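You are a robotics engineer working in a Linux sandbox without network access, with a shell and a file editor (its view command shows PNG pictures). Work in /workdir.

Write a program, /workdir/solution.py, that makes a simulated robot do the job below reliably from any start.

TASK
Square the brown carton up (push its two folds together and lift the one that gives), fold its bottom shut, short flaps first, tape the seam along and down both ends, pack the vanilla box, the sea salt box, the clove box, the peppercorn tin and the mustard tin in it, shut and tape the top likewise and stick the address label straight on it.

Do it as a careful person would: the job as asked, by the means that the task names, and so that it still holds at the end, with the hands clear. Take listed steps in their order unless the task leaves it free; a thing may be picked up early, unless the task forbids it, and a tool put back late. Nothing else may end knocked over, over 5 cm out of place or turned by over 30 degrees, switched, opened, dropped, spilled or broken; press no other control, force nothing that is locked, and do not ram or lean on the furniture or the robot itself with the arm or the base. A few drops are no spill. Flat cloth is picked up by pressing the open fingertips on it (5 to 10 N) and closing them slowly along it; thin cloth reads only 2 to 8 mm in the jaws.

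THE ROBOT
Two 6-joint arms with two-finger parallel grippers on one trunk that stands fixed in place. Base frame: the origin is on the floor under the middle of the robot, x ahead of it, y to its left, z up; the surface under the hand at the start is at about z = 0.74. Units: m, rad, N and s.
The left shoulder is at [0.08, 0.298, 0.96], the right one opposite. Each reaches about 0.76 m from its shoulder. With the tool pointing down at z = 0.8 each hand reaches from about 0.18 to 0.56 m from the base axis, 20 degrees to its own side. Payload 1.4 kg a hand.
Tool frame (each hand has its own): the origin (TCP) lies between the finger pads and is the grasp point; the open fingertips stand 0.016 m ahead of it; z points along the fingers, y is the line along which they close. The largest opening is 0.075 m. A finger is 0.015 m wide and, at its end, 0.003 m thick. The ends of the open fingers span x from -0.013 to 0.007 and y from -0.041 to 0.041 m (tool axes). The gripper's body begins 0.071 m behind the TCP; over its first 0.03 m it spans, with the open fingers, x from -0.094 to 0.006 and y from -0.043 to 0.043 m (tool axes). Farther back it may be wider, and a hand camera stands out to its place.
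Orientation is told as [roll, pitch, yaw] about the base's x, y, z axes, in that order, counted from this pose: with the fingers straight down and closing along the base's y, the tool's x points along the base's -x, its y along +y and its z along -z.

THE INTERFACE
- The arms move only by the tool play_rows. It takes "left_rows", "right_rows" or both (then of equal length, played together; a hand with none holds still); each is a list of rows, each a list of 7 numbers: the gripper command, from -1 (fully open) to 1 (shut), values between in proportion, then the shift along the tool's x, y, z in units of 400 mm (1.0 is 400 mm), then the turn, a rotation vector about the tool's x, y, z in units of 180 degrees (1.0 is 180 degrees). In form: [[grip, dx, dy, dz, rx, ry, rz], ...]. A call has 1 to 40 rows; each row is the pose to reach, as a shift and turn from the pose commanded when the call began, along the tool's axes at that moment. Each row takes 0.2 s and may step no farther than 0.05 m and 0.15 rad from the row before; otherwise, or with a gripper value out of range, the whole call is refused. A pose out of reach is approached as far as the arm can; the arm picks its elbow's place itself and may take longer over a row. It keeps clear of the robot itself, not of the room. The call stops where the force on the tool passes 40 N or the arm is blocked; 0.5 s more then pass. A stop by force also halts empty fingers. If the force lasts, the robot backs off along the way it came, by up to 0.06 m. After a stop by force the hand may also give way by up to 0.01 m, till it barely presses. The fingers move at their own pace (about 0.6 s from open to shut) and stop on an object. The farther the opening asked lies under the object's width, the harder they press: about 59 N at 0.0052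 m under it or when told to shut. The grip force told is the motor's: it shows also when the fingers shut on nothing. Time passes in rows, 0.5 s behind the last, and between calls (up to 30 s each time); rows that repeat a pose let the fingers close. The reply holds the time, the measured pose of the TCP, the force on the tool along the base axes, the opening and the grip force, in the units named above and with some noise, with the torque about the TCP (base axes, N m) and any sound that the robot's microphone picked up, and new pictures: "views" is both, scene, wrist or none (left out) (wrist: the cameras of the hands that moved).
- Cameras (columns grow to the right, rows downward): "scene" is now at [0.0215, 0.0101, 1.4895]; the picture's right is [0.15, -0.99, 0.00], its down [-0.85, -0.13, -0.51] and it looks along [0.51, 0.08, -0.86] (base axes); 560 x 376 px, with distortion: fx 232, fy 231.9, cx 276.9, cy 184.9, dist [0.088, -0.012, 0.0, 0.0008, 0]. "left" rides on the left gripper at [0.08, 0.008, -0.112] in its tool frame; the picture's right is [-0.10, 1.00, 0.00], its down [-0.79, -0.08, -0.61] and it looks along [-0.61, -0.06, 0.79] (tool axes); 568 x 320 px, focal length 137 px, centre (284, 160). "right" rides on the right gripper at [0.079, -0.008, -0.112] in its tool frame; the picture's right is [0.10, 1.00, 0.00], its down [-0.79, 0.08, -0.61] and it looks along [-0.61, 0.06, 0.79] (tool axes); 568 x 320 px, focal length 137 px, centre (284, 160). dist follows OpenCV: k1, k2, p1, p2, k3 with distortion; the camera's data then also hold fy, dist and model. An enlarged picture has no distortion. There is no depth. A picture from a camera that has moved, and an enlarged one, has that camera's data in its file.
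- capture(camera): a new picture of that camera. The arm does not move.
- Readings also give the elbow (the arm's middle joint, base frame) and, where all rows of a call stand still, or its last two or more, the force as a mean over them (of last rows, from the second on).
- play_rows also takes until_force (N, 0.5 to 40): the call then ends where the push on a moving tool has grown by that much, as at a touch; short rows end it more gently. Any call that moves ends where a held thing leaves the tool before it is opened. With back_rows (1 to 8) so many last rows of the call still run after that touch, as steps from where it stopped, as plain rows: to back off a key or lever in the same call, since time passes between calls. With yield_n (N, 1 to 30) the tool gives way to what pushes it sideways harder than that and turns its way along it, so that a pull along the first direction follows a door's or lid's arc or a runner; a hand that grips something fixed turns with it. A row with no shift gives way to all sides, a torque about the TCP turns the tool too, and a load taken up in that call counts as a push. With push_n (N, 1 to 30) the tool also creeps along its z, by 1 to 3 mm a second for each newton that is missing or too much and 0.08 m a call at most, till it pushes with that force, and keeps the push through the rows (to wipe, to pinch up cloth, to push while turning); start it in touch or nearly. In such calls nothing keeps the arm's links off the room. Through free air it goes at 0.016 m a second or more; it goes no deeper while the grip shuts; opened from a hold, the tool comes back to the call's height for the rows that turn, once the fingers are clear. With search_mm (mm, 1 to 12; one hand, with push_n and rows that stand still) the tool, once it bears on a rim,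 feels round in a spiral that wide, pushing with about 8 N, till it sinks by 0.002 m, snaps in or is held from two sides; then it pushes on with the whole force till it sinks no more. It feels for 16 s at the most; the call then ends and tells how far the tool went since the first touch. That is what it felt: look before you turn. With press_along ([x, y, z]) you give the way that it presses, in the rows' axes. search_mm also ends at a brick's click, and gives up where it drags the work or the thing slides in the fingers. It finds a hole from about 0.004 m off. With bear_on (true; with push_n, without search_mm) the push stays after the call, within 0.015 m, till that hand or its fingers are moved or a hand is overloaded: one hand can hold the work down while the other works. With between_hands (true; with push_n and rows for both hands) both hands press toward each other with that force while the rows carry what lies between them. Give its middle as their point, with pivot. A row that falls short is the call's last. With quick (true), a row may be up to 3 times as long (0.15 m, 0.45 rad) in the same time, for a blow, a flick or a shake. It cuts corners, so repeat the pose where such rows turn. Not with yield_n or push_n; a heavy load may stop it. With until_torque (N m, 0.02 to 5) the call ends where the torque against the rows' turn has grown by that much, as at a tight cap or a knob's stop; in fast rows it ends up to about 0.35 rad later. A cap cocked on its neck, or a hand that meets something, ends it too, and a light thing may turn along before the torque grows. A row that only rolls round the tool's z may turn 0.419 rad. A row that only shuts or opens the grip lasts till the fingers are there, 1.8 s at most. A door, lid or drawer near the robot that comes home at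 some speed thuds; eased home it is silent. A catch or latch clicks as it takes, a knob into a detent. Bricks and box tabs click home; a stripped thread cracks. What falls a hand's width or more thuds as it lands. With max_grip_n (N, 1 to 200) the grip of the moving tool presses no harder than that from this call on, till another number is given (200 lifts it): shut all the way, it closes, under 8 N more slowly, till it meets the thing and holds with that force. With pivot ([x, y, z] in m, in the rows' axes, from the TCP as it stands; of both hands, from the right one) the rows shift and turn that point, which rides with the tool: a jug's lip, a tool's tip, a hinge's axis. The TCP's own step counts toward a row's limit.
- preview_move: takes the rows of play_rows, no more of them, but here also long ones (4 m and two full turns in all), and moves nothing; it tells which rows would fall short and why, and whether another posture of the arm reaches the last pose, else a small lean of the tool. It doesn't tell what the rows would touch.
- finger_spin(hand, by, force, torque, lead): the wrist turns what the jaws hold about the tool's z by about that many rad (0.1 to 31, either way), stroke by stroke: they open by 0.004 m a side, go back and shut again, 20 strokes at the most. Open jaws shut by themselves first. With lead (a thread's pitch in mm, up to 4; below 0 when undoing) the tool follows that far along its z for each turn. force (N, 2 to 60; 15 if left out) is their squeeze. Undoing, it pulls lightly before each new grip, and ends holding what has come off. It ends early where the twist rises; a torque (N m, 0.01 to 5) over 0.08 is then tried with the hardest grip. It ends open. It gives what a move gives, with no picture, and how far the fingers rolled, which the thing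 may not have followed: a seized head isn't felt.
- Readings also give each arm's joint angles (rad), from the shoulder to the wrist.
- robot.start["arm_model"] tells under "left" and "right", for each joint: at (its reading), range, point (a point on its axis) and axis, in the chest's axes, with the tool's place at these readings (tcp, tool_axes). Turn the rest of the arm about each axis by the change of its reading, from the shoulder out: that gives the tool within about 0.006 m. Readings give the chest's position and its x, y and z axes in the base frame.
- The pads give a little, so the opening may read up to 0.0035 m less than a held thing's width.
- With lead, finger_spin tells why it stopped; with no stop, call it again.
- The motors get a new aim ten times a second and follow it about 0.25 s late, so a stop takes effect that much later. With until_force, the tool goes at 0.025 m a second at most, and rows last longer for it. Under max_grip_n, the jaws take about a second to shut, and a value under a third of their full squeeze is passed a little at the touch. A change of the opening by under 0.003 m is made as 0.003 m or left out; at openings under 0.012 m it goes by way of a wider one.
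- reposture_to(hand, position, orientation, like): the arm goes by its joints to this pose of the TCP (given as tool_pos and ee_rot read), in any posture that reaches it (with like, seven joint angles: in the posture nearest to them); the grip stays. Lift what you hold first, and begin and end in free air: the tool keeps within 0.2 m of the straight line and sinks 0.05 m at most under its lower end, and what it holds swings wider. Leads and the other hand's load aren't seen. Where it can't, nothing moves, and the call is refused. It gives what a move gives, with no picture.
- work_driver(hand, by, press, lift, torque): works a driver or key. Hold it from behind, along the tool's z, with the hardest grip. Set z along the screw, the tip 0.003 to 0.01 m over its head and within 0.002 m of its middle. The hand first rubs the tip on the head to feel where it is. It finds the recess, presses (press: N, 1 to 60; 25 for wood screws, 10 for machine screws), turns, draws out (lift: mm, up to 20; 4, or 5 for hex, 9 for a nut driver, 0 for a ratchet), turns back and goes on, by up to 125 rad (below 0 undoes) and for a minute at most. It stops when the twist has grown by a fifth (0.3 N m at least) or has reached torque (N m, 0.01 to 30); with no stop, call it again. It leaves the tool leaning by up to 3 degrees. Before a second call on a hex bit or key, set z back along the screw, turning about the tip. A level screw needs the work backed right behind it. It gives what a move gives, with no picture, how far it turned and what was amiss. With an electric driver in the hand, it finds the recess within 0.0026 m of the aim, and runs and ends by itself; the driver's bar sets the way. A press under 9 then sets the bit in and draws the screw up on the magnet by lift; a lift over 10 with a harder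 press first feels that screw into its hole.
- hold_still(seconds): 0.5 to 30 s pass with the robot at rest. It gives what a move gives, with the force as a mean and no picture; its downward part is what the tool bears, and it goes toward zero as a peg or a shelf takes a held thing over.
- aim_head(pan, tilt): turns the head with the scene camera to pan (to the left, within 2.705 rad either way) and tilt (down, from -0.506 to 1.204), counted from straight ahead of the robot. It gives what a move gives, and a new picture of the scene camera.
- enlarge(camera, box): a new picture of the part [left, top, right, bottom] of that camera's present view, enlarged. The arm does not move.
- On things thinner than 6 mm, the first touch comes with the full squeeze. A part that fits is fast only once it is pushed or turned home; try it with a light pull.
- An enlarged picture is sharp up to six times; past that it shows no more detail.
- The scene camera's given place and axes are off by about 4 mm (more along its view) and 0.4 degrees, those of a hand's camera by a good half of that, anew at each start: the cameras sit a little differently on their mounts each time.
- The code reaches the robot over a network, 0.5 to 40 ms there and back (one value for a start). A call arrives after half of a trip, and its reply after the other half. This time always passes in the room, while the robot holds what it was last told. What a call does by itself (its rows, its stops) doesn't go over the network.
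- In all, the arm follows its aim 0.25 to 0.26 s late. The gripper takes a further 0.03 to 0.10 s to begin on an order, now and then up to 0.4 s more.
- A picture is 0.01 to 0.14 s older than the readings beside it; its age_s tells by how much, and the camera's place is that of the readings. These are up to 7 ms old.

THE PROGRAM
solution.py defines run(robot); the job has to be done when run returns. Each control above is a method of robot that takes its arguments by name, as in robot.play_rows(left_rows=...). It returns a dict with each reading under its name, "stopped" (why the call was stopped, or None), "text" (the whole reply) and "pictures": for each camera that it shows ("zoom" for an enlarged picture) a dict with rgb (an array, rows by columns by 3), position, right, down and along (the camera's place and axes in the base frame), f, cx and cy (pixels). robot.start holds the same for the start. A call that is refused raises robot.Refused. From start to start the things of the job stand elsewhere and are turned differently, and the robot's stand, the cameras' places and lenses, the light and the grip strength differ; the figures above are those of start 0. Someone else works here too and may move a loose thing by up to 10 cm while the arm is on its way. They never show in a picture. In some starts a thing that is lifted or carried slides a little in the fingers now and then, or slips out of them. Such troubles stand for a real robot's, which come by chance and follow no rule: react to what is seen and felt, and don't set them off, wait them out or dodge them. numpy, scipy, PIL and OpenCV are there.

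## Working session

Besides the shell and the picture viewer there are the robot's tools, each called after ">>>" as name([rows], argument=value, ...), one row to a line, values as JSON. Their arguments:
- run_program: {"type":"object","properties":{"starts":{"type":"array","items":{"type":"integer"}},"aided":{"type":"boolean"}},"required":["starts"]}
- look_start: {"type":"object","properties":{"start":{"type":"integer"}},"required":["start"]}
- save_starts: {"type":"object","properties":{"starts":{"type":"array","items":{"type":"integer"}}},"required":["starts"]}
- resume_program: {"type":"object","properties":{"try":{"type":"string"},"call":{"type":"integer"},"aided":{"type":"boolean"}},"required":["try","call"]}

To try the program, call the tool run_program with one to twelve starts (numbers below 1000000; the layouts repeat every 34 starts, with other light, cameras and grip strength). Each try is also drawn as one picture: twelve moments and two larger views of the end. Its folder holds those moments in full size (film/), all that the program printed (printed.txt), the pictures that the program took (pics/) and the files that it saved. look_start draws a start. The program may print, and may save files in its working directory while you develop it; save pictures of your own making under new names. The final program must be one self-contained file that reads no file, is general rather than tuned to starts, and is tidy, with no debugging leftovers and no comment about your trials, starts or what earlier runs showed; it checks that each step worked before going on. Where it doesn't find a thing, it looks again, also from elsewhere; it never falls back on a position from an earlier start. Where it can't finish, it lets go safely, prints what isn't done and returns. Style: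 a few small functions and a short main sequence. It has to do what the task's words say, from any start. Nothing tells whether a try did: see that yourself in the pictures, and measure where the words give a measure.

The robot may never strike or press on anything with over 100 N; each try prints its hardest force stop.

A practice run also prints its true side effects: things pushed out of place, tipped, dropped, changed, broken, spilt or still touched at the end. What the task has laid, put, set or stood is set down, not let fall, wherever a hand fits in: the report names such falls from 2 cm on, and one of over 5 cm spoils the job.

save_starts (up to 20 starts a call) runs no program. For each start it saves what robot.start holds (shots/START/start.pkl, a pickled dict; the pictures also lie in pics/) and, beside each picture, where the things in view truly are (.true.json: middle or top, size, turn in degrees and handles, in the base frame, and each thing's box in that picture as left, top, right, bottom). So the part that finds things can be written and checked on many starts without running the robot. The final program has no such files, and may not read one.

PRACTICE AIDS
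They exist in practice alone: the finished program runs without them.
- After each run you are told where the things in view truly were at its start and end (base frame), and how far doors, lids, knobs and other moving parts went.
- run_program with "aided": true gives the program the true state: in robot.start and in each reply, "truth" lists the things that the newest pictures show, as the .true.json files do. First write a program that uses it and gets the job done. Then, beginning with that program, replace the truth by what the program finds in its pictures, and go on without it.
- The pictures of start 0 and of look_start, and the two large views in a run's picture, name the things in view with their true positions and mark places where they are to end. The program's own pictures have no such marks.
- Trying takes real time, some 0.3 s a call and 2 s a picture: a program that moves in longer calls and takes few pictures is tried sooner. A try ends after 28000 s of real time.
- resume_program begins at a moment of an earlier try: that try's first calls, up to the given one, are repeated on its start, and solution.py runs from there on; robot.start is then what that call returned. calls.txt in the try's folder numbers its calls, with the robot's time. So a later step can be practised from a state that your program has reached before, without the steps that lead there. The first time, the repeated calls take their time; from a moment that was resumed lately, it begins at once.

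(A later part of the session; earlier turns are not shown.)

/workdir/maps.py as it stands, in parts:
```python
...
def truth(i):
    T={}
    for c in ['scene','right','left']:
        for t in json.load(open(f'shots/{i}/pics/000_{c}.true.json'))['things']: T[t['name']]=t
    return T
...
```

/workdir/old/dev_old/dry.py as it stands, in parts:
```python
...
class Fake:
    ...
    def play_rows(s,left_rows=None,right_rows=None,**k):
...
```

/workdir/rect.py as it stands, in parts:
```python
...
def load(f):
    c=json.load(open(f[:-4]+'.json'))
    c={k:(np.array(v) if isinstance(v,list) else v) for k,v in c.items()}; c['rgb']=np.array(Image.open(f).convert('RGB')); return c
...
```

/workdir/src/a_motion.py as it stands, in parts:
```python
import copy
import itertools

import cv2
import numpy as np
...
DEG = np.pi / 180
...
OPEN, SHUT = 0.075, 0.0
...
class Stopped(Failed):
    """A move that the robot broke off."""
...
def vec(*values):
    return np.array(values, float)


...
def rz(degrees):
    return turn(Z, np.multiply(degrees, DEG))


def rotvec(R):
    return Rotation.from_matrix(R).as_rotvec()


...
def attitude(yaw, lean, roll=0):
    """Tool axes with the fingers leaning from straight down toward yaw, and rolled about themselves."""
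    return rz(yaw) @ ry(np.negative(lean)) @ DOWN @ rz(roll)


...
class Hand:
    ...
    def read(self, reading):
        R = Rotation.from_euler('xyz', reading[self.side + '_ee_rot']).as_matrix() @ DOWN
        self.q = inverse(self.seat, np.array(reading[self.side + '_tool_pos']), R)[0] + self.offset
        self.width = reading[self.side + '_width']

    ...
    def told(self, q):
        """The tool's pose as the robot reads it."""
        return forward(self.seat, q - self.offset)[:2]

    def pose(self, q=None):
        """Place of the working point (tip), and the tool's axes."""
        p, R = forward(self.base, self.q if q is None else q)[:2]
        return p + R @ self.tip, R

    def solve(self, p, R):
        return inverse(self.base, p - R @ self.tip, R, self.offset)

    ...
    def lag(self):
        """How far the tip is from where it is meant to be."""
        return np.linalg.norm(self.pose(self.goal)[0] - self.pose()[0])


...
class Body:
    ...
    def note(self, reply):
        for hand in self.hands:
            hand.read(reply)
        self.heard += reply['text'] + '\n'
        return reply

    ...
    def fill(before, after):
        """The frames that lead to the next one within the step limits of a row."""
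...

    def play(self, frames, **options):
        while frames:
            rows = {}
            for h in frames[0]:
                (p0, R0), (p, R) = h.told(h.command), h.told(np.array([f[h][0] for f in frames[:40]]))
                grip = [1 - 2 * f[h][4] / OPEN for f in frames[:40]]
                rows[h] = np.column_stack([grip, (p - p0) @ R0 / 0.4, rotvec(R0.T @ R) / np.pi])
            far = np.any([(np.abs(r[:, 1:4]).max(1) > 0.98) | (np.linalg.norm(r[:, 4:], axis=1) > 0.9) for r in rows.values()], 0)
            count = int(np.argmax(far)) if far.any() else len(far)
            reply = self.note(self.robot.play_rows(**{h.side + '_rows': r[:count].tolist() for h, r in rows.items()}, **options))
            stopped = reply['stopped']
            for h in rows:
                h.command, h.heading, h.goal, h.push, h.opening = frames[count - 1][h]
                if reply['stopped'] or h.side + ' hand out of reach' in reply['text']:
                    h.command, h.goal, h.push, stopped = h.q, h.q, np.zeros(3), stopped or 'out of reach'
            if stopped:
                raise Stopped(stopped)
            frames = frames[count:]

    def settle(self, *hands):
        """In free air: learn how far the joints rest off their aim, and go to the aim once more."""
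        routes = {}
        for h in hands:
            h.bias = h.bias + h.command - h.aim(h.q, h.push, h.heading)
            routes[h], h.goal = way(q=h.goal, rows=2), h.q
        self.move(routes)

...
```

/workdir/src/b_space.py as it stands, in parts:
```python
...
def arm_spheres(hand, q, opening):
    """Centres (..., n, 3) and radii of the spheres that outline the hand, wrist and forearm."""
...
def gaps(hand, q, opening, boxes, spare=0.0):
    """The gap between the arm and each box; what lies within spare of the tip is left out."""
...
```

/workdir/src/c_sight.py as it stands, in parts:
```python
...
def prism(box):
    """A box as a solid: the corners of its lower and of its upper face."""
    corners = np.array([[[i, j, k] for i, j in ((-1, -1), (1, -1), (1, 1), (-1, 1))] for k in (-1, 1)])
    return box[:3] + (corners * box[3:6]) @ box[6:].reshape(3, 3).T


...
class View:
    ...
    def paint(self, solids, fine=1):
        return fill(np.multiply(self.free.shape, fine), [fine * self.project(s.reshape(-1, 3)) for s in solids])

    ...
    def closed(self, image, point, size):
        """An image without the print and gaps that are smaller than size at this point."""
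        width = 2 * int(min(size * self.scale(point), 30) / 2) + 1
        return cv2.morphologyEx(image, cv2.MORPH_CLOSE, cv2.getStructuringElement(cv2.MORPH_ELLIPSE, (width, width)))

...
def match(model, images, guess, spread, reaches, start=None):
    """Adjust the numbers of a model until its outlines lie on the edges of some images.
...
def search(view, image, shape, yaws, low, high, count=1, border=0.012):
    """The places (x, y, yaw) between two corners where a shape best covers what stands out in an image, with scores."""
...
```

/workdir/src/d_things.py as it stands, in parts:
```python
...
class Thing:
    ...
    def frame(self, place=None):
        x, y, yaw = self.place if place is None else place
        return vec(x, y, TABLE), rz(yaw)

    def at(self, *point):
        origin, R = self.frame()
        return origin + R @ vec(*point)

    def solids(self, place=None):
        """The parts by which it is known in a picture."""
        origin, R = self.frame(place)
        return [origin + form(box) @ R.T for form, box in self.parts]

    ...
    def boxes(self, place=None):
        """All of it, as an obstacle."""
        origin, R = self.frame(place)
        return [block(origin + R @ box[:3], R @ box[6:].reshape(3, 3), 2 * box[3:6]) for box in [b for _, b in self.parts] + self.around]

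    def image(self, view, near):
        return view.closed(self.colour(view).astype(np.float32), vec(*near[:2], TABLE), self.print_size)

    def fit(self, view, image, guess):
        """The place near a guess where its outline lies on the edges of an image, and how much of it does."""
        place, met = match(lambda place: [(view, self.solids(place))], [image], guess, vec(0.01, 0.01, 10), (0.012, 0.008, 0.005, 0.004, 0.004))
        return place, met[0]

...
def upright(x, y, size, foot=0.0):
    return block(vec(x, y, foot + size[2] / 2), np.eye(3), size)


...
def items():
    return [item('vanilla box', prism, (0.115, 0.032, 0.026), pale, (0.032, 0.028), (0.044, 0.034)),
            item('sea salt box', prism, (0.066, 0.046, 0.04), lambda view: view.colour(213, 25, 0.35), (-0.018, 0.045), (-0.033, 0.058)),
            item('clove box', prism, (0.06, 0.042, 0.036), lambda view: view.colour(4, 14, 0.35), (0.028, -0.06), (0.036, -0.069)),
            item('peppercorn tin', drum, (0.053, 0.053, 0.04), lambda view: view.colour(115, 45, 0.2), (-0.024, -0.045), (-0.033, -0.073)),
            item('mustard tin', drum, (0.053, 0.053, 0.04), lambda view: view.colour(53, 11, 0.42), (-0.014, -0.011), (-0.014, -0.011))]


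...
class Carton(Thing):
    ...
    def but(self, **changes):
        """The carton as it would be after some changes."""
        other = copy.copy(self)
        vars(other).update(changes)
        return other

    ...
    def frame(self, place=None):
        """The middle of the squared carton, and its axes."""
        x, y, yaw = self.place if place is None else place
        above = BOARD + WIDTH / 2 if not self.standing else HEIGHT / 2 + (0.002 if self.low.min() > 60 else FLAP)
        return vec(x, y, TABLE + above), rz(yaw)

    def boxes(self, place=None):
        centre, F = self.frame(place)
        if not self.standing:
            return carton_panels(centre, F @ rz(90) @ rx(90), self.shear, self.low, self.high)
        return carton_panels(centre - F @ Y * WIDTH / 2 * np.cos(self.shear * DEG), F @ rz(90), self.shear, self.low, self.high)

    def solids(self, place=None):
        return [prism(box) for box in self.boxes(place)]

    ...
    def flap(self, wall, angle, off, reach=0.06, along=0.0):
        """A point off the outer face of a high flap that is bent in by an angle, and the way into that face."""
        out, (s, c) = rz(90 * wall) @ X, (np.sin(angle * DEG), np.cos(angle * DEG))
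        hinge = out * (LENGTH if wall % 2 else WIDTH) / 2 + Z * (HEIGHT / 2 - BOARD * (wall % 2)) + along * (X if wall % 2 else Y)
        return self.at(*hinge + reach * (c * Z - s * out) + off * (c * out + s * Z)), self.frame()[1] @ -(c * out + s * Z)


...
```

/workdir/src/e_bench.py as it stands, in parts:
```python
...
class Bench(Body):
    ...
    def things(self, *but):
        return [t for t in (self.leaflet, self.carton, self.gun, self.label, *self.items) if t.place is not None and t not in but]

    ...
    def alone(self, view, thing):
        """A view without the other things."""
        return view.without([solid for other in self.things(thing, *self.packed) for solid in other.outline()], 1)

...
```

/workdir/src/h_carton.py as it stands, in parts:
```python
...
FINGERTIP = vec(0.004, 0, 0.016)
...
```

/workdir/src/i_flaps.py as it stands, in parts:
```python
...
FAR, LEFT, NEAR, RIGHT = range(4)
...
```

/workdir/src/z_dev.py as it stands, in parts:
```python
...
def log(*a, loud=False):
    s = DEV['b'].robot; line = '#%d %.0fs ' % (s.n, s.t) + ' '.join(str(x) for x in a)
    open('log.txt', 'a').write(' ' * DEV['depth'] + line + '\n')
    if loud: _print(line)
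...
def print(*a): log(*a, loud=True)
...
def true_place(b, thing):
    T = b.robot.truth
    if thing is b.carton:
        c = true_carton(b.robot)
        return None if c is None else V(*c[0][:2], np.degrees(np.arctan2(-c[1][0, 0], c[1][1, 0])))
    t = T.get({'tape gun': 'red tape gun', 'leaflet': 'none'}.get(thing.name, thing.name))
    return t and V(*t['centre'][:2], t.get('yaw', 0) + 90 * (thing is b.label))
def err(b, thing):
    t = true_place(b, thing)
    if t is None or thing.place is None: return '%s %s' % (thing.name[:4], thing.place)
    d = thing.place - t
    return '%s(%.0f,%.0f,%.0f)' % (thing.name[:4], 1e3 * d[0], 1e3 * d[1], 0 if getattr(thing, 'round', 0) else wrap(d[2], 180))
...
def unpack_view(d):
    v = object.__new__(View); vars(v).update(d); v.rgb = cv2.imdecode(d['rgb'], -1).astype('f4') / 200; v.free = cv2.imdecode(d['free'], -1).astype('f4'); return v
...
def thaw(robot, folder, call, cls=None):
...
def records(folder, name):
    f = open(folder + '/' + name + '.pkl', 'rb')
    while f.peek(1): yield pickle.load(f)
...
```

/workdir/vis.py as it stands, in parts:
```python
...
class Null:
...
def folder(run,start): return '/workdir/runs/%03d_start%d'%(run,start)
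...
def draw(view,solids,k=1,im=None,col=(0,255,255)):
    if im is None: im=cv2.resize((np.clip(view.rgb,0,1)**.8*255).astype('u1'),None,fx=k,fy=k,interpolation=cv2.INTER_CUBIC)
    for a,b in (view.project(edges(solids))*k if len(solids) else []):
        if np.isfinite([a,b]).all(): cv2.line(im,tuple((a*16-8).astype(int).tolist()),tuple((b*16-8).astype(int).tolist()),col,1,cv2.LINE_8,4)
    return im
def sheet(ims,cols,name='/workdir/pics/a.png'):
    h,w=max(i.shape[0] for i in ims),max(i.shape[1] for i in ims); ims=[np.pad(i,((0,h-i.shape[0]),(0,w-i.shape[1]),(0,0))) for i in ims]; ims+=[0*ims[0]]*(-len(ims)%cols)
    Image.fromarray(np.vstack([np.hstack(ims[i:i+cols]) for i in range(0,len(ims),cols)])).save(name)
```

```bash
cd /workdir && cat dry.py all.sh vis.py mk.sh && grep -h "STOP" runs/056_*/log.txt | cut -c1-200; grep -h "^#204 " runs/056_start57*/replies.txt | cut -c1-900
```

```text
from vis import *
import vis, collections; _print=vis._print
G=vars(vis); LAY=pickle.load(open('layouts.pkl','rb')); STACK=[]; FRAMES=[]
class Dry(Bench):
    def play(b, frames, **k):
        if not frames: return
        Q={h:np.array([f[h][2] if h in f else h.goal for f in frames]) for h in b.hands}; name='/'.join(STACK[-1:]); b.robot.t+=.2*len(frames)+.5; b.robot.n+=1
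        free=sys._getframe(2).f_code.co_name=='travel'; S={}
        for h in b.hands:
            op=frames[-1][h][4] if h in frames[-1] else h.opening; op=max(op,h.width if h in b.held else 0); S[h]=arm_spheres(h,Q[h],op)
            if h not in frames[0]: continue
            note=lambda k,v:b.worst.__setitem__((name,h.side[0],k),min(v,b.worst.get((name,h.side[0],k),9)))
            note('trunk',gaps(h,Q[h],op,TRUNK).min()-.002)
            mine=b.held.get(h); 
            for t in b.things(*b.packed):
                if t is b.gun and (name in('take_gun','lay_gun') and h is b.right or b.right in b.held and not isinstance(b.held[b.right],Grip)): continue
                if isinstance(mine,Grip) and mine.thing is t or name in('pick','lay') and t is DEV.get('thing'): continue
                if t is b.carton and not free and name not in('pick','lay','take_gun','lay_gun','take_label'): continue
                note(t.name[:5]+'*'*free,gaps(h,Q[h],op,t.boxes()).min()-(.008 if free else .004))
            note('joint',np.minimum(np.array([f[h][0] for f in frames])-LOW,HIGH-np.array([f[h][0] for f in frames])).min()/10-.0006)
            note('table',gaps(h,Q[h],op,b.boxes()[:1]).min()+.004)
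        (c1,r1),(c2,r2)=S.values(); k=(name,'b','arms'); b.worst[k]=min(b.worst.get(k,9),(np.linalg.norm(c1[::2,:,None]-c2[::2,None],axis=-1)-r1[:,None]-r2+.03*((np.arange(len(r2))>=len(r2)-8-len(b.right.load))&(np.arange(len(r2))<len(r2)-8))).min()-.04)
        FRAMES.append((name,{h.side:Q[h] for h in b.hands},freeze(b)))
        for h in frames[0]:
            h.command,h.heading,h.goal,h.push,h.opening=frames[-1][h]; h.q=h.goal; h.width=h.opening
            if h.opening==0:
                if h in b.held: h.width=b.held[h].width if isinstance(b.held[h],Grip) else .021
                elif name=='pick': h.width=DEV['grip'].width
                elif name=='take_gun': h.width=.021
        b.heard+='heard: rip snap\n'
    def settle(b,*hands): b.robot.t+=.9
    def wait(b,s): b.robot.t+=s
    def sight(b,h,t): return True
    def seek(b,*a): pass
    def see_carton(b,*a,**k): return b.carton
def watch(name):
    f=G[name]
    def g(b,*a,**k):
        STACK.append(name); t=time.time()
        if name in('pick','lay'): DEV['grip']=a[0]; DEV['thing']=a[0].thing
        if name in('shift','slide','spin'): b.count[name]+=1
        try: return f(b,*a,**k)
        finally: STACK.pop(); b.cpu[name]+=time.time()-t
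    g.__name__=name; G[name]=g
def _say(*a):
    e=sys.exc_info()[1]; tb=traceback.extract_tb(e.__traceback__) if e else []
    _print('   ',*a,[('%s:%d'%(f.name,f.lineno)) for f in tb if f.name not in('g','insist')][-4:])
    if os.environ.get('ONCE'): raise SystemExit
G['print']=_say
G['keep']=lambda *a:None; G['log']=lambda *a,loud=False: loud and _print('   ',STACK,*a); G['in_fingers']=lambda b,g:g; G['survey']=lambda b:b.park(wide=True)
def _cal(b,c): b.gun_home=b.gun.place
G['calibrate']=_cal
for n in TRACED:
    if n in G: watch(n)
STEPS[:]=[(n,G[f.__name__]) for n,f in STEPS]
def make(i):
    r=Null(); r.start=pickle.load(open('shots/%d/start.pkl'%i,'rb')); b=DEV['b']=Dry(r); d=LAY[i]; b.low,b.high,b.carton.place=d['low'],d['high'],d['carton']
    for t,p in zip((b.leaflet,b.gun,b.label,*b.items),d['places']): t.place=p
    b.worst={}; b.count=collections.Counter(); b.cpu=collections.Counter(); FRAMES.clear(); return b
def go(i,steps=None):
    b=make(i); t=time.time()
    try:
        for n,f in STEPS[:steps]: f(b)
        end='ok'
    except Failed as e: end='FAILED %s: %s'%(n,e)
    print(i,end,'t%.0f cpu%.0f'%(b.robot.t,time.time()-t),'site',b.site[:2],b.slant,b.gun_rest,*['%s%d'%x for x in b.count.items()],'|',*['%s:%s:%s%.0f'%(*k,v*1e3) for k,v in b.worst.items() if v<-.0005],flush=True); return b
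if __name__=='__main__':
    for i in (sys.argv[2:] or sorted(LAY)): go(int(i),int(sys.argv[1]))
#!/bin/bash
# ./all.sh steps [layouts]
S=$1; shift; L=${@:-$(python -c "import pickle;print(*sorted(pickle.load(open('/workdir/layouts.pkl','rb'))))")}
echo $L | tr ' ' '\n' | ONCE=1 xargs -P2 -I{} sh -c "python dry.py $S {} 2>&1 | tail -3 | tr '\n' ' ' | sed 's/^ */{}: /' > /tmp/dry_{}.txt; echo >> /tmp/dry_{}.txt"
for i in $L; do cat /tmp/dry_$i.txt; done
import pickle,glob,os,sys,time
os.environ['OMP_NUM_THREADS']='1'
DRY=True
for f in sorted(glob.glob('/workdir/src/[a-l]_*.py'))+['/workdir/src/z_dev.py']: exec(compile(open(f).read(),f,'exec'))
print=_print
from PIL import Image
class Null:
    n=0;t=0;truth={};fresh=set()
def folder(run,start): return '/workdir/runs/%03d_start%d'%(run,start)
def data():
    for d in sorted(glob.glob('/workdir/runs/050*')):
        st,log=pickle.load(open(d+'/data.pkl','rb')); yield int(d[-2:]),st,log,{t['name']:t for l in log[:-1] for t in l[1]['truth']}
def pic(l): return list(l[1]['pictures'].values())[0]
def draw(view,solids,k=1,im=None,col=(0,255,255)):
    if im is None: im=cv2.resize((np.clip(view.rgb,0,1)**.8*255).astype('u1'),None,fx=k,fy=k,interpolation=cv2.INTER_CUBIC)
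    for a,b in (view.project(edges(solids))*k if len(solids) else []):
        if np.isfinite([a,b]).all(): cv2.line(im,tuple((a*16-8).astype(int).tolist()),tuple((b*16-8).astype(int).tolist()),col,1,cv2.LINE_8,4)
    return im
def sheet(ims,cols,name='/workdir/pics/a.png'):
    h,w=max(i.shape[0] for i in ims),max(i.shape[1] for i in ims); ims=[np.pad(i,((0,h-i.shape[0]),(0,w-i.shape[1]),(0,0))) for i in ims]; ims+=[0*ims[0]]*(-len(ims)%cols)
    Image.fromarray(np.vstack([np.hstack(ims[i:i+cols]) for i in range(0,len(ims),cols)])).save(name)
#!/bin/bash
# ./mk.sh            final file
# ./mk.sh dev 'code' with dev wrapper and extra code
cd /workdir/src; cat [a-l]_*.py > ../solution.py
if [ "$1" = dev ]; then cat z_dev.py >> ../solution.py; echo "$2" >> ../solution.py; fi
python -c "import ast;ast.parse(open('/workdir/solution.py').read())"
   #421 1058s STOP stopped in row 1 (right hand): the arm was blocked (hand on something outside); the commanded pose is now the measured one
  #204 550s STOP stopped in row 27 (right hand): the arm was blocked; the commanded pose is now the measured one
   #68 144s STOP stopped in row 8 (right hand): the held thing left the tool; the commanded pose is now the measured one
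  #284 728s STOP stopped in row 1 (left hand): the arm was blocked (arm near the other arm); the commanded pose is now the measured one
   #368 920s STOP stopped in row 3 (left hand): the held thing left the tool; the commanded pose is now the measured one
#204 play_rows clock: 549.5 | left_tool_pos: [0.4931, 0.0873, 0.936] | left_ee_rot: [0.028, -1.227, -1.64] | left_wrist_force: [1.0, -0.4, 0.7] | left_torque: [-0.08, -0.03, 0.01] | left_width: 0.0198 | left_finger_force: 0.0 | left_joint angles: [0.161, 0.641, 0.0, 1.442, 0.735, 0.363, -1.236] | left_elbow: [0.2361, 0.2711, 1.172] | right_tool_pos: [0.2345, 0.154, 1.0394] | right_ee_rot: [-1.457, -0.647, 2.44] | right_wrist_force: [0.4, 0.2, -2.0] | right_torque: [0.21, 0.26, 0.02] | right_width: 0.0219 | right_finger_force: 53.9 | right_joint angles: [1.428, 0.147, 0.0, 2.218, -0.691, 2.059, -0.871] | right_elbow: [0.0678, -0.2421, 1.2211] | right joints allow a turn about the tool's z of: [2.967, -1.047] | chest position: [0.0, 0.0001, 0.9601] | chest axes: [[1.0, 0.0, 0.0], [0.0, 1.0, 0.0], [0.0, 0.0, 1.0]] | head pan, tilt: [0.0, 1.0] | heard: rip, rip, rip | stops so far: 1 | stopp
```

```bash
cd /workdir && grep -h "^#20[1-7] " runs/056_start57*/moves.txt | cut -c1-260; grep -h "^#204 " runs/056_start57*/replies.txt | cut -c900-; grep -h "^#204\|^ *204" runs/056_start57*/calls.txt | cut -c1-300; grep -h "^#421 " runs/056_*/replies.txt | grep -a blocked | cut -c1-700; grep -l "hand on something outside" runs/056_*/log.txt; python - <<'E'
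import pickle
s=pickle.load(open('/workdir/shots/0/start.pkl','rb'))
print([ (j['range']) for j in s['arm_model']['right']['joints']] if 'joints' in s['arm_model']['right'] else s['arm_model']['right'])
E
```

```text
#201 540s 14 rows L[0.496 0.074 0.947] e[4 1 1] w20 R[ 0.523 -0.001  0.93 ] e[13 -3 -2] w22 F[3 1 2] F[2 0 4] TRUE[0.493 0.015 0.866] y61.2 up-z tilt0 sh92.5 bot 90,93,90,93 top ?,?,2,?
#202 541s 2 rows L[0.492 0.073 0.947] e[-1  0  1] w20 R[ 0.523 -0.001  0.93 ] e[13 -3 -2] w22 F[-1 -1  0] F[3 1 4] TRUE[0.493 0.015 0.866] y61.2 up-z tilt0 sh92.5 bot 90,93,90,93 top ?,?,2,?
#203 543s 8 rows L[0.491 0.075 0.917] e[-1  2 -5] w20 R[ 0.523 -0.001  0.929] e[12 -3 -2] w22 F[ 1  0 14] F[2 0 3] TRUE[0.493 0.015 0.866] y61.2 up-z tilt0 sh92.5 bot 90,93,90,93 top ?,?,2,?
#206 563s 52 rows L[0.493 0.072 0.922] e[ 0 -1  0] w20 R[ 0.463 -0.524  0.809] e[  3  16 -11] w22 F[1 0 0] F[ 1 -2 -2] TRUE[0.493 0.015 0.866] y61.2 up-z tilt0 sh92.5 bot 90,93,90,93 top ?,?,2,?
#207 564s 2 rows L[0.493 0.073 0.922] e[ 0 -1  0] w20 R[ 0.459 -0.537  0.819] e[-1  3 -1] w22 F[ 0 -1  0] F[-2  2 -5] TRUE[0.493 0.015 0.866] y61.2 up-z tilt0 sh92.5 bot 90,93,90,93 top ?,?,2,?
ped in row 27 (right hand): the arm was blocked; the commanded pose is now the measured one
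204 549.5 s play_rows
#421 play_rows clock: 1058.4 | left_tool_pos: [0.4264, 0.1304, 0.8598] | left_ee_rot: [0.028, -1.016, -1.547] | left_wrist_force: [-0.4, 0.3, -0.7] | left_torque: [-0.02, -0.03, 0.0] | left_width: 0.0 | left_finger_force: 0.1 | left_joint angles: [0.143, 0.442, 0.0, 1.976, 0.415, 0.586, -1.222] | left_elbow: [0.191, 0.281, 1.1989] | right_tool_pos: [0.5047, 0.0034, 0.9173] | right_ee_rot: [-0.228, -1.087, 1.204] | right_wrist_force: [-0.9, -0.7, 1.1] | right_torque: [0.0, -0.14, -0.08] | right_width: 0.075 | right_finger_force: 0.1 | right_joint angles: [0.504, 0.457, 0.0, 1.89, -0.264, 1.178, -0.33] | right_elbow: [0.179, -0.234, 1.1971] | right joints allow a turn about the tool's z of: [2
runs/056_start44/log.txt
{'at': [0.78295, 0.3262, 0.0, 1.33588, 1.47498, 1.56748, 0.7737], 'range': [[-2.58309, 3.01942], [-1.53589, 2.05949], [0.0, 0.0], [0.03491, 3.05433], [-1.53589, 1.53589], [0.03491, 3.10669], [-2.05949, 2.05949]], 'point': [[0.06, -0.3, -0.0409], [0.0742, -0.2859, 0.0], [0.0742, -0.2859, 0.0], [0.1341, -0.2262, 0.2501], [0.311, -0.0503, 0.2875], [0.3392, -0.0222, 0.2137], [0.3113, -0.0498, 0.1782]], 'axis': [[0.0, 0.0, 1.0], [-0.7053, 0.7089, 0.0], [0.0, 0.0, 0.0], [-0.7053, 0.7089, 0.0], [-0.7053, 0.7089, 0.0], [-0.7089, -0.7053, -0.0046], [0.0009, 0.0056, -1.0]], 'slides': [False, False, False, False, False, False, False], 'tcp': [0.2674, -0.0495, 0.0472], 'tool_axes': [[-1.0, -0.0091, -0.001], [-0.0091, 0.9999, 0.0056], [0.0009, 0.0056, -1.0]]}
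```

```bash
cd /workdir && cp -r src old/src_056 && python - <<'E'
import re
p='src/a_motion.py'; s=open(p).read()
s=s.replace("import itertools\n","import itertools\nimport re\n")
old=s[s.index("    def play(self, frames, **options):"):s.index("    def settle(self, *hands):")]
new='''    def send(self, frames, **options):
        """Play as many frames as fit in one call; gives the reply and how many were played."""
        rows = {}
        for h in frames[0]:
            (p0, R0), (p, R) = h.told(h.command), h.told(np.array([f[h][0] for f in frames]))
            grip = [1 - 2 * min(f[h][4], OPEN) / OPEN for f in frames]
            rows[h.side + '_rows'] = np.column_stack([grip, (p - p0) @ R0 / 0.4, rotvec(R0.T @ R) / np.pi])
        far = np.any([(np.abs(r[:, 1:4]).max(1) > 0.98) | (np.linalg.norm(r[:, 4:], axis=1) > 0.9) for r in rows.values()], 0)
        count = int(np.argmax(far)) if far.any() else len(far)
        reply = self.note(self.robot.play_rows(**{name: r[:count].tolist() for name, r in rows.items()}, **options))
        row = re.search(r'in row (\\d+)', reply['stopped'] or '')
        return reply, min(int(row[1]), count) if row else count

    def play(self, frames, stalls=2, **options):
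        """Play frames. A stop ends them, unless the arm only stalled and both hands are on their course."""
        while frames:
            reply, count = self.send(frames[:40], **options)
            for h, state in frames[count - 1].items():
                h.command, h.heading, h.goal, h.push, h.opening = state
            frames, stopped = frames[count:], reply['stopped'] or ''
            meant = {h: (h.command, h.heading, h.goal, h.push, h.opening) for h in self.hands if stopped or h.side + ' hand out of reach' in reply['text']}
            stalled = stalls and 'blocked;' in stopped and max(h.lag() for h in meant) < 0.03
            for h in meant:
                h.command, h.goal, h.push = h.q, h.q, np.zeros(3)
            if stalled:
                self.play(self.fill({h: (h.q,) for h in meant}, meant), stalls - 1)
            elif meant:
                raise Stopped(stopped or 'a hand is out of reach')

'''
s=s.replace(old,new); open(p,'w').write(s)
E
grep -h "^#6[6-9] \|^#70 " runs/056_start59*/replies.txt runs/056_start67*/replies.txt | sed 's/left_ee_rot.*right_tool_pos/R/; s/right_ee_rot.*right_width/w/; s/right_joint.*stopped/stopped/' | cut -c1-220 | head; grep -h "^#36[6-9] \|^#370 " runs/056_start59*/replies.txt runs/056_start67*/replies.txt | sed 's/left_ee_rot.*left_width/w/; s/left_finger.*right_tool_pos/R/; s/right_ee_rot.*//' | cut -c1-220; grep -h -A12 "take_label" runs/056_start52/log.txt | head -8 | cut -c1-200
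```

```text
#66 play_rows clock: 140.1 | left_tool_pos: [0.2613, 0.4428, 1.1004] | R: [0.597, -0.1402, 0.7729] | w: 0.0413 | right_finger_force: 12.5 | right_joint angles: [0.335, 0.909, 0.0, 1.485, 0.047, 1.778, 0.204] | right_elbo
#67 play_rows clock: 141.3 | left_tool_pos: [0.2613, 0.4428, 1.1004] | R: [0.5942, -0.1421, 0.8142] | w: 0.0413 | right_finger_force: 12.3 | right_joint angles: [0.333, 0.826, 0.0, 1.447, 0.19, 1.777, 0.202] | right_elbo
#68 play_rows clock: 144.5 | left_tool_pos: [0.2614, 0.4428, 1.1005] | R: [0.5451, 0.0246, 0.8213] | w: 0.0106 | right_finger_force: 0.0 | stopped in row 8 (right hand): the held thing left the tool; the commanded pose i
#69 play_rows clock: 146.7 | left_tool_pos: [0.2614, 0.4428, 1.1005] | R: [0.335, 0.2418, 0.8209] | w: 0.0 | right_finger_force: 22.1 | right_joint angles: [1.115, 1.0, 0.0, 1.096, 0.333, 1.627, 0.021] | right_elbow: [0.
#70 play_rows clock: 147.6 | left_tool_pos: [0.2614, 0.4428, 1.1005] | R: [0.3381, 0.2421, 0.8228] | w: 0.0 | right_finger_force: 21.9 | right_joint angles: [1.108, 0.998, 0.0, 1.098, 0.325, 1.616, 0.016] | right_elbow: 
#66 play_rows clock: 148.8 | left_tool_pos: [0.4408, 0.4564, 0.8274] | R: [0.2495, -0.4505, 1.1038] | w: 0.0751 | right_finger_force: 0.1 | right_joint angles: [-0.747, -0.555, 0.0, 1.871, 1.04, 1.419, -0.155] | right_el
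#67 play_rows clock: 150.4 | left_tool_pos: [0.4389, 0.4557, 0.7757] | R: [0.2495, -0.4505, 1.1038] | w: 0.0751 | right_finger_force: 0.0 | right_joint angles: [-0.747, -0.555, 0.0, 1.871, 1.04, 1.419, -0.155] | right_el
#68 play_rows clock: 152.3 | left_tool_pos: [0.4404, 0.4557, 0.8251] | R: [0.2495, -0.4505, 1.1038] | w: 0.0751 | right_finger_force: 0.0 | right_joint angles: [-0.747, -0.555, 0.0, 1.871, 1.04, 1.419, -0.155] | right_el
#69 play_rows clock: 158.0 | left_tool_pos: [0.5505, 0.1849, 0.836] | R: [0.2495, -0.4505, 1.104] | w: 0.0751 | right_finger_force: 0.2 | right_joint angles: [-0.747, -0.555, 0.0, 1.871, 1.04, 1.419, -0.155] | right_elbo
#70 play_rows clock: 158.9 | left_tool_pos: [0.5522, 0.1861, 0.8358] | R: [0.2495, -0.4505, 1.104] | w: 0.0751 | right_finger_force: 0.0 | right_joint angles: [-0.747, -0.555, 0.0, 1.871, 1.04, 1.419, -0.155] | right_elb
#366 play_rows clock: 915.7 | left_tool_pos: [0.4492, 0.4529, 0.7811] | w: 0.0748 | R: [0.3222, -0.3081, 1.0382] | 
#367 play_rows clock: 919.0 | left_tool_pos: [0.4474, 0.4524, 0.7777] | w: 0.0524 | R: [0.3222, -0.308, 1.0382] | 
#368 play_rows clock: 920.2 | left_tool_pos: [0.4475, 0.4506, 0.8273] | w: 0.0486 | R: [0.3222, -0.3081, 1.0382] | 
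#369 play_rows clock: 922.3 | left_tool_pos: [0.465, 0.2538, 0.826] | w: 0.0165 | R: [0.3221, -0.3081, 1.0382] | 
#370 play_rows clock: 923.2 | left_tool_pos: [0.4573, 0.2648, 0.8302] | w: 0.0 | R: [0.3221, -0.3082, 1.0382] | 
  #527 1274s take_label address label
   #530 1278s sight True addr(-19,-4,-1) met0.86
   #534 1286s end take_label TRUE[0.452 0.029 0.793] y65.4 up+z tilt1 sh90.9 bot ?,?,90,? top ?,90,90,90
  #545 1316s end stick_label TRUE[0.452 0.029 0.792] y65.1 up+z tilt0 sh90.9 bot ?,90,?,? top 90,90,90,?
 #545 1316s end label_carton TRUE[0.452 0.029 0.792] y65.1 up+z tilt0 sh90.9 bot ?,90,?,? top 90,90,90,?
#545 1316s let_go
 #546 1317s end let_go TRUE[0.452 0.029 0.792] y65.1 up+z tilt0 sh90.9 bot ?,90,?,? top 90,90,90,?
#546 1317s END cpu 77 TRUE[0.452 0.029 0.792] y65.1 up+z tilt0 sh90.9 bot ?,90,?,? top 90,90,90,?
```

```bash
cd /workdir && grep -h calibrated runs/056_*/log.txt | sed 's/\[.*//' | cut -c1-150; cat t4.py; python t4.py 56 52:530:address 2>&1 | tail -3
```

```text
 #36 72s calibrated cart 
 #37 68s calibrated cart 
 #38 72s calibrated cart 
 #38 74s calibrated cart 
 #38 78s calibrated cart 
 #37 78s calibrated cart 
 #39 74s calibrated cart 
 #37 73s calibrated cart 
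 #38 76s calibrated cart 
 #38 75s calibrated cart 
 #39 76s calibrated cart 
 #38 72s calibrated cart 
from vis import *
# t4.py run start:call:thing ...   glance views with fit
run=int(sys.argv[1]); ims=[]
for a in sys.argv[2:]:
    s,n,name=a.split(':'); f=folder(run,int(s))
    n_,kind,v,st=[r for r in records(f,'views') if r[0]==int(n)][0]
    b=thaw(Null(),f,st); t=[t for t in b.things() if t.name.startswith(name)][0]
    view=b.alone(unpack_view(v),t); img=t.image(view,t.place); place,met=t.fit(view,img,t.place)
    c=view.project(t.at(0,0,.02+.05*(t is b.label))); k=3; w=60
    x0,y0=np.clip(c-w,0,vec(*view.free.shape[::-1])-2*w).astype(int)
    im=draw(view,t.solids(place),k); tp=true_place(b,t)
    im2=cv2.resize((np.clip(img,0,1.5)/max(img.max(),1)*255*(.5+.5*view.free)).astype('u1'),None,fx=k,fy=k)[...,None].repeat(3,2)
    raw=draw(view,[],k)
    cut=lambda i:i[y0*k:(y0+2*w)*k,x0*k:(x0+2*w)*k]
    ims.append(np.vstack([cut(im),cut(im2)])); print(a,place,met,tp)
sheet(ims,4)
52:530:address [ 0.431 -0.216  0.69 ] 0.8568302054870197 [ 0.45  -0.212  2.   ]
```

```bash
cd /workdir && grep -h calibrated runs/056_*/log.txt | grep -o "addr[^)]*)*\]*" | cut -c1-40 | tr '\n' ' '; cat > t5.py <<'E'
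from vis import *
f=folder(56,52)
n_,kind,v,st=[r for r in records(f,'views') if r[0]==530][0]
b=thaw(Null(),f,st); t=b.label
view=b.alone(unpack_view(v),t); img=t.image(view,t.place); place,met=t.fit(view,img,t.place)
print(t.place,place,b.robot.truth['address label'], [v for k,v in b.robot.truth.items() if 'feeder' in k])
im=draw(view,t.solids(place),3); im=draw(view,t.solids(),3,im,(255,0,0)); raw=draw(view,[],3)
sheet([im[:600,400:1300],raw[:600,400:1300]],1)
E
python t5.py
```

```text
addr(-1,2,-0) addr(-13,-2,-1) addr(-4,1,0) addr(-3,-1,-0) addr(-6,-0,-1) addr(-9,-3,-0) addr(-2,7,-0) addr(0,5,0) addr(-3,4,-0) addr(-8,2,-0) addr(-7,-3,-1) addr(-4,1,-0) [ 0.437 -0.214  1.395] [ 0.431 -0.216  0.69 ] {'name': 'address label', 'centre': [0.45, -0.212, 0.815], 'size': [0.076, 0.114, 0.0], 'yaw': -88.0, 'tilt': 0, 'foot_top_z': [0.814, 0.816]} [{'name': 'label feeder', 'centre': [0.476, -0.211, 0.777], 'size': [0.12, 0.118, 0.075], 'yaw': -88.0, 'tilt': 0, 'foot_top_z': [0.74, 0.815]}]
```

View /workdir/pics/a.png

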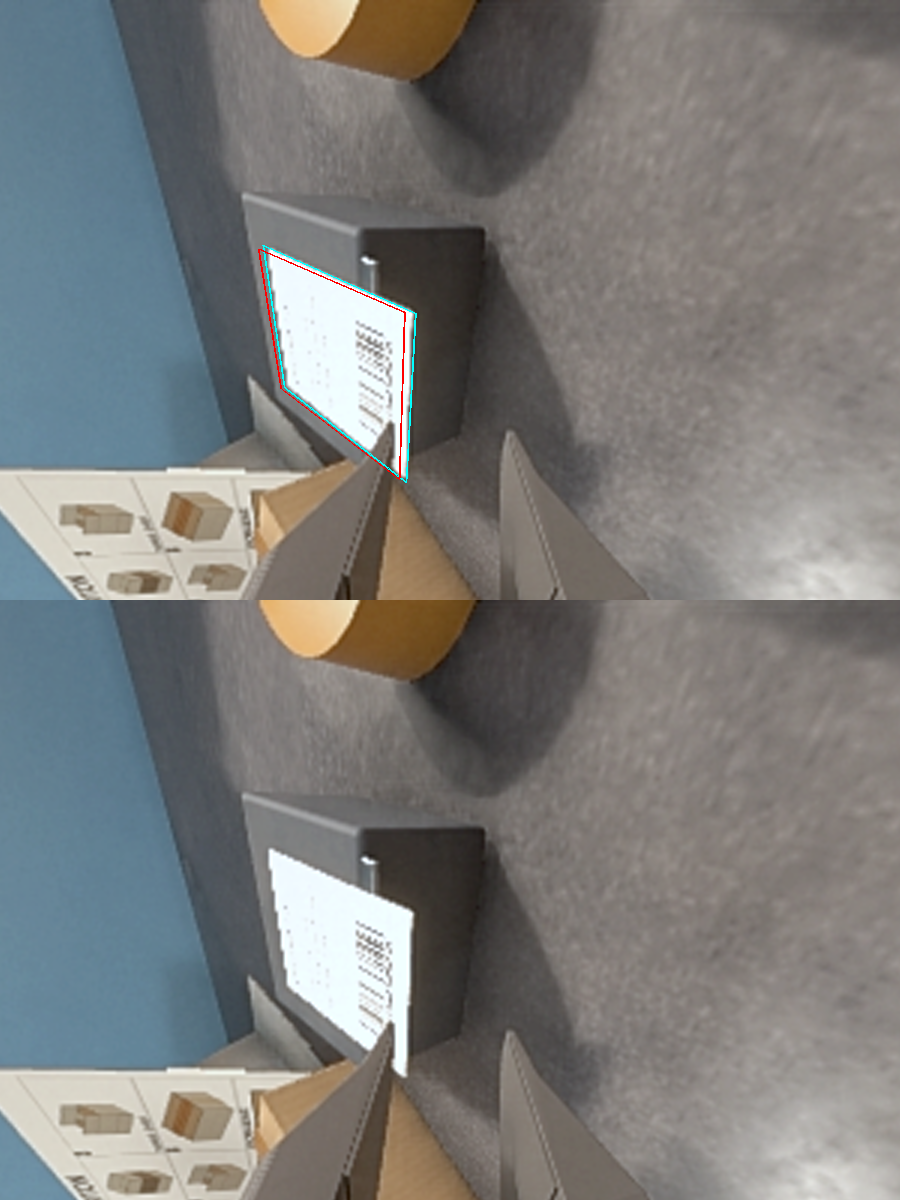

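```bash
cd /workdir && cat > t5.py <<'E'
from vis import *
f=folder(56,52)
n_,kind,v,st=[r for r in records(f,'views') if r[0]==530][0]
b=thaw(Null(),f,st); t=b.label
view=b.alone(unpack_view(v),t); img=t.image(view,t.place)
for name,im in (('white',img),('raw',view.closed(view.rgb.min(-1),t.at(0,0,.07),.008)),('lin',view.closed(view.rgb.min(-1)**2.2,t.at(0,0,.07),.008))):
    model=lambda n:[(view,[s+n[3]*Z for s in t.solids(n[:3])])]
    print(name,match(model,[im],np.append(t.place,0),vec(.01,.01,10,.008),(0.012, 0.008, 0.005, 0.004, 0.004)))
    def m2(n):
        o,R=t.frame(n[:3]); return [(view,[o+prism(upright(0,0,(.114+n[4],.076+n[4],.0004),.0748+n[3]))@R.T])]
    print(name,match(m2,[im],np.append(t.place,[0,0]),vec(.01,.01,10,.008,.003),(0.012, 0.008, 0.005, 0.004, 0.004)))
print(view.place, b.right.pose(), b.right.base, b.right.offset/DEG, b.errors)
for t in b.things(b.leaflet): print(err(b,t),end=' ')
E
python t5.py; grep -h "^#53[0-4] " runs/056_start52/moves.txt | cut -c1-150; grep sight runs/056_start52/log.txt; ls runs/056_start52/pics | tail
```

```text
white (array([ 0.437, -0.214,  1.115, -0.005]), array([0.923]))
white (array([ 0.437, -0.214,  1.107, -0.005,  0.   ]), array([0.923]))
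raw (array([ 0.437, -0.214,  1.196, -0.004]), array([0.93]))
raw (array([ 0.437, -0.214,  1.187, -0.005,  0.   ]), array([0.929]))
lin (array([ 0.437, -0.214,  1.062, -0.005]), array([0.917]))
lin (array([ 0.438, -0.213,  1.053, -0.005,  0.   ]), array([0.918]))
[ 0.264 -0.3    0.915] (array([ 0.351, -0.216,  0.819]), array([[ 0.026, -0.706,  0.708],
       [-1.   , -0.022,  0.014],
       [ 0.005, -0.708, -0.706]])) [ 0.064 -0.3    0.962] [0.032 0.403 0.776 2.444 0.627 0.451] {'scene': array([ 0.001,  0.001, -0.001, -0.007, -0.003, -0.002]), 'left': array([-0.002,  0.   , -0.001, -0.001,  0.003,  0.003]), 'right': array([ 0.002,  0.002, -0.003,  0.   , -0.002, -0.002])}
cart(-10,-5,-0) tape(-12,2,1) addr(-13,-2,-1) vani(-18,26,-68) sea (-51,84,-68) clov(-128,-23,-63) pepp(-172,39,0) must(-107,36,0) #531 1279s 4 rows L[0.32  0.31  1.043] e[0 0 3] w0 R[ 0.386 -0.219  0.815] e[ 0 -2  1] w40 F[0 0 1] F[-1  0  2] TRUE[0.452 0.029 0.793] y65.3 up+z til
#532 1280s 2 rows L[0.32  0.31  1.043] e[0 0 3] w0 R[ 0.387 -0.216  0.815] e[2 0 0] w40 F[1 0 1] F[-1  0  1] TRUE[0.452 0.029 0.793] y65.3 up+z tilt1 
#533 1282s 8 rows L[0.32  0.31  1.043] e[0 0 3] w0 R[ 0.387 -0.216  0.814] e[2 1 0] w0 F[1 0 1] F[-2  0  0] TRUE[0.452 0.029 0.793] y65.3 up+z tilt1 s
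#534 1286s 15 rows L[0.32  0.31  1.043] e[0 0 3] w0 R[ 0.325 -0.216  0.925] e[0 2 0] w0 F[-1  0  1] F[ 1  0 -2] TRUE[0.452 0.029 0.793] y65.4 up+z til
    #40 86s sight True clov(-8,-1,1) met0.97
    #50 104s sight True clov(-8,-0,-0) met0.99
    #60 122s sight True must(-11,-3,0) met0.88
    #71 147s sight True vani(-11,-4,-0) met0.77
    #81 165s sight True vani(-6,-4,0) met0.88
   #209 528s sight True tape(-12,2,-0) met0.68
  #217 541s sight True tape(-11,-1,-1) met0.55
   #226 558s sight True tape(-13,-2,-1) met0.67
   #303 754s sight False vani(-5,-3,-0) met0.33
   #314 774s sight True vani(-6,-2,0) met0.89
   #327 804s sight True sea (-8,-3,0) met1.00
    #342 837s sight True clov(-7,-1,-0) met0.99
   #352 854s sight True clov(-8,-4,0) met0.97
   #366 889s sight True pepp(-8,-2,0) met0.75
   #380 925s sight True must(-10,-7,0) met0.87
   #477 1160s sight True tape(-13,-3,-0) met0.73
   #508 1240s sight True tape(-11,-2,-1) met0.66
  #516 1253s sight True tape(-12,2,1) met0.68
   #530 1278s sight True addr(-19,-4,-1) met0.86
560_right.json
560_right.png
568_right.json
568_right.png
570_zoom.json
570_zoom.png
580_zoom.json
580_zoom.png
583_right.json
583_right.png
```

```bash
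cd /workdir && cat > t5.py <<'E'
from vis import *
f=folder(56,63)
print([(n,name) for n,name,_ in records(f,'states') if n>360])
b=thaw(Null(),f,[n for n,name,_ in records(f,'states') if name=='fold_in_turn'][0]); c=b.carton; L,R=b.hands; print(c.place,c.high)
c.place=vec(.465,0,65); c.high=vec(0,80,0,80); F=c.frame()[1]
def gap(ql,qr):
    (c1,r1),(c2,r2)=arm_spheres(L,ql,0.),arm_spheres(R,qr,OPEN); return (np.linalg.norm(c1[:,None]-c2,axis=-1)-r1[:,None]-r2).min()
L.tip=R.tip=FINGERTIP
near=lambda a:c.but(high=vec(0,80,a,80)).boxes()[8:9]
for px,pl in ((-.04,25),(-.045,15),(-.05,10),(-.035,20),(-.03,25),(-.03,30)):
    qr,m=R.solve(c.at(px,0,.038),F@attitude(0,pl)); na=next(a for a in range(10,-40,-1) if gaps(R,qr,OPEN,near(a))[0]>0)
    print('plug',px,pl,'margin %.2f near flap at'%m,na)
    for along in (0,.03,.05,.07):
        out=[]
        for yaw,lean in ((-87,59),(-87,70),(-100,59),(-100,70),(-87,80)):
            g=[]
            for ang in (39,47.5):
                ql,m=L.solve(c.flap(FAR,ang,.004,.063,along)[0],attitude(yaw,lean)); g.append(gap(ql,qr)*1e3)
            out.append('%2.0f/%2.0f%s'%(*g,'*' if m<.03 else ' '))
        print('   ',along,*out)
E
python t5.py
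```

```text
[(367, 'spin'), (376, 'fold_in_turn'), (406, 'tape_seam'), (406, 'carry_gun'), (406, 'steer'), (413, 'spin'), (429, 'let_go'), (432, 'end')]
[ 0.486  0.003 59.041] [ 1.436 75.703  0.221 75.751]
plug -0.04 25 margin 0.83 near flap at -7
    0 34/29  42/38  37/32  43/40  46/45 
    0.03 35/30  37/34  36/31  37/34  39/36 
    0.05 35/30  37/34  35/31  37/34  39/36 
    0.07 36/32  38/36  36/33  38/36  40/38 
plug -0.045 15 margin 0.55 near flap at 5
    0 17/11  24/20  18/14  26/22  28/27 
    0.03 17/14  24/20  19/16  23/21  25/23 
    0.05 22/16  23/20  21/17  23/21  25/22 
    0.07 22/20  24/22  22/19  24/22  27/24 
plug -0.05 10 margin 0.42 near flap at 8
    0 10/ 5  17/13  12/ 8  18/15  21/20 
    0.03 11/ 8  17/15  12/ 9  18/16  21/17 
    0.05 17/13  19/16  17/13  19/16  21/17 
    0.07 18/15  20/17  17/15  20/17  23/19 
plug -0.035 20 margin 0.67 near flap at 4
    0 18/13  26/23  21/16  28/26  32/30 
    0.03 20/16  24/20  21/17  24/22  26/24 
    0.05 21/17  24/20  22/17  24/21  26/23 
    0.07 23/20  25/24  23/19  25/24  27/26 
plug -0.03 25 margin 0.81 near flap at 0
    0 25/19  33/30  28/22  35/32  39/37 
    0.03 26/21  29/25  26/22  29/25  31/27 
    0.05 25/21  29/24  26/22  29/24  31/26 
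    0.07 28/24  30/27  28/24  30/27  32/30 
plug -0.03 30 margin 0.95 near flap at -7
    0 36/30  44/41  39/34  46/43  49/47 
    0.03 35/30  38/33  35/30  38/32  40/34 
    0.05 35/30  37/32  35/29  37/32  39/34 
    0.07 37/32  38/34  37/32  39/34  41/37 
```

```bash
cd /workdir && cat > t5.py <<'E'
from vis import *
import re
def contrast(view,img,solids):
    inside=view.paint(solids); ring=cv2.dilate(inside,np.ones((9,9),np.uint8))-inside
    m=lambda k:(img*k*view.free).sum()/max((k*view.free).sum(),1)
    return m(inside)-m(ring)
rng=np.random.default_rng(0); rows={}
for f in sorted(glob.glob('runs/056_*')+glob.glob('runs/055_*')):
    L=open(f+'/log.txt').read(); S={int(m[1]):m[3] for m in re.finditer(r'#(\d+) \d+s sight (\w+) (....)',L)}
    for n,kind,v,st in records(f,'views'):
        if kind!='glance' or n not in S: continue
        b=thaw(Null(),f,st); t=[t for t in b.things() if t.name.startswith(S[n])][0]
        view=b.alone(unpack_view(v),t); img=t.image(view,t.place); place,met=t.fit(view,img,t.place); tp=true_place(b,t)
        e=np.linalg.norm((place-tp)[:2]); bad=[]
        for k in range(2):
            g=t.place+np.append(rz(rng.uniform(0,360))[0,:2]*rng.uniform(.04,.08),0); p,m=t.fit(view,img,g)
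            if np.linalg.norm((p-g)[:2])<.02: bad.append((m,contrast(view,img,t.solids(p))))
        rows.setdefault(S[n],[]).append((met,contrast(view,img,t.solids(place)),e*1e3,f[-2:],n,bad))
for k,r in rows.items():
    print(k,len(r),'worst:',*['%.2f/%.2f e%.0f %s#%d;'%x[:5] for x in sorted(r,key=lambda x:x[0]*x[1])[:6]]); print('    displaced:',*['%.2f/%.2f'%x for x in sorted([y for x in r for y in x[5]],key=lambda x:-x[0]*x[1])[:6]])
E
python t5.py
```

```text
sea  22 worst: 0.26/0.25 e40 56#42; 0.64/0.67 e18 56#52; 0.76/0.70 e8 64#61; 0.71/0.78 e4 67#41; 0.80/0.79 e4 42#54; 0.85/0.77 e7 63#263;
    displaced: 0.16/0.26 0.21/0.19 0.18/0.18 0.14/0.22 0.14/0.09 0.15/0.08
must 17 worst: 0.34/0.53 e6 63#325; 0.35/0.54 e5 63#314; 0.40/0.56 e6 63#336; 0.33/0.77 e1 55#334; 0.37/0.78 e1 55#345; 0.44/0.70 e4 42#64;
    displaced: 0.09/0.25 0.05/0.11 0.09/0.03 0.00/0.00 0.00/-0.00 0.00/-0.07
vani 28 worst: 0.31/0.27 e16 56#83; 0.33/0.29 e8 52#303; 0.48/0.26 e16 56#93; 0.46/0.30 e14 56#73; 0.47/0.29 e14 56#103; 0.67/0.29 e7 64#41;
    displaced: 0.61/0.47 0.87/0.29 0.55/0.40 0.47/0.28 0.65/0.17 0.51/0.17
clov 22 worst: 0.65/0.75 e4 56#62; 0.83/0.82 e5 58#74; 0.87/0.84 e6 63#276; 0.89/0.85 e6 63#41; 0.91/0.84 e5 58#41; 0.90/0.85 e4 58#63;
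    displaced: 0.28/0.44 0.28/0.24 0.23/0.28 0.24/0.19 0.28/0.14 0.23/0.16
pepp 15 worst: 0.65/0.80 e4 44#334; 0.77/0.84 e8 52#366; 0.81/0.89 e4 46#72; 0.82/0.89 e5 36#52; 0.86/0.86 e1 44#69; 0.86/0.88 e3 62#328;
    displaced: 0.13/0.30 0.15/0.16 0.17/0.07 0.08/0.11 0.05/0.04 0.00/-0.00
tape 29 worst: 0.58/0.33 e2 63#160; 0.61/0.44 e3 63#152; 0.67/0.46 e1 63#169; 0.58/0.60 e4 44#204; 0.55/0.66 e11 52#217; 0.63/0.63 e6 67#200;
    displaced: 0.65/0.53 0.56/0.49 0.49/0.43 0.47/0.43 0.44/0.45 0.42/0.37
addr 1 worst: 0.86/0.75 e19 52#530;
    displaced: 0.25/0.40 0.15/-0.20
```

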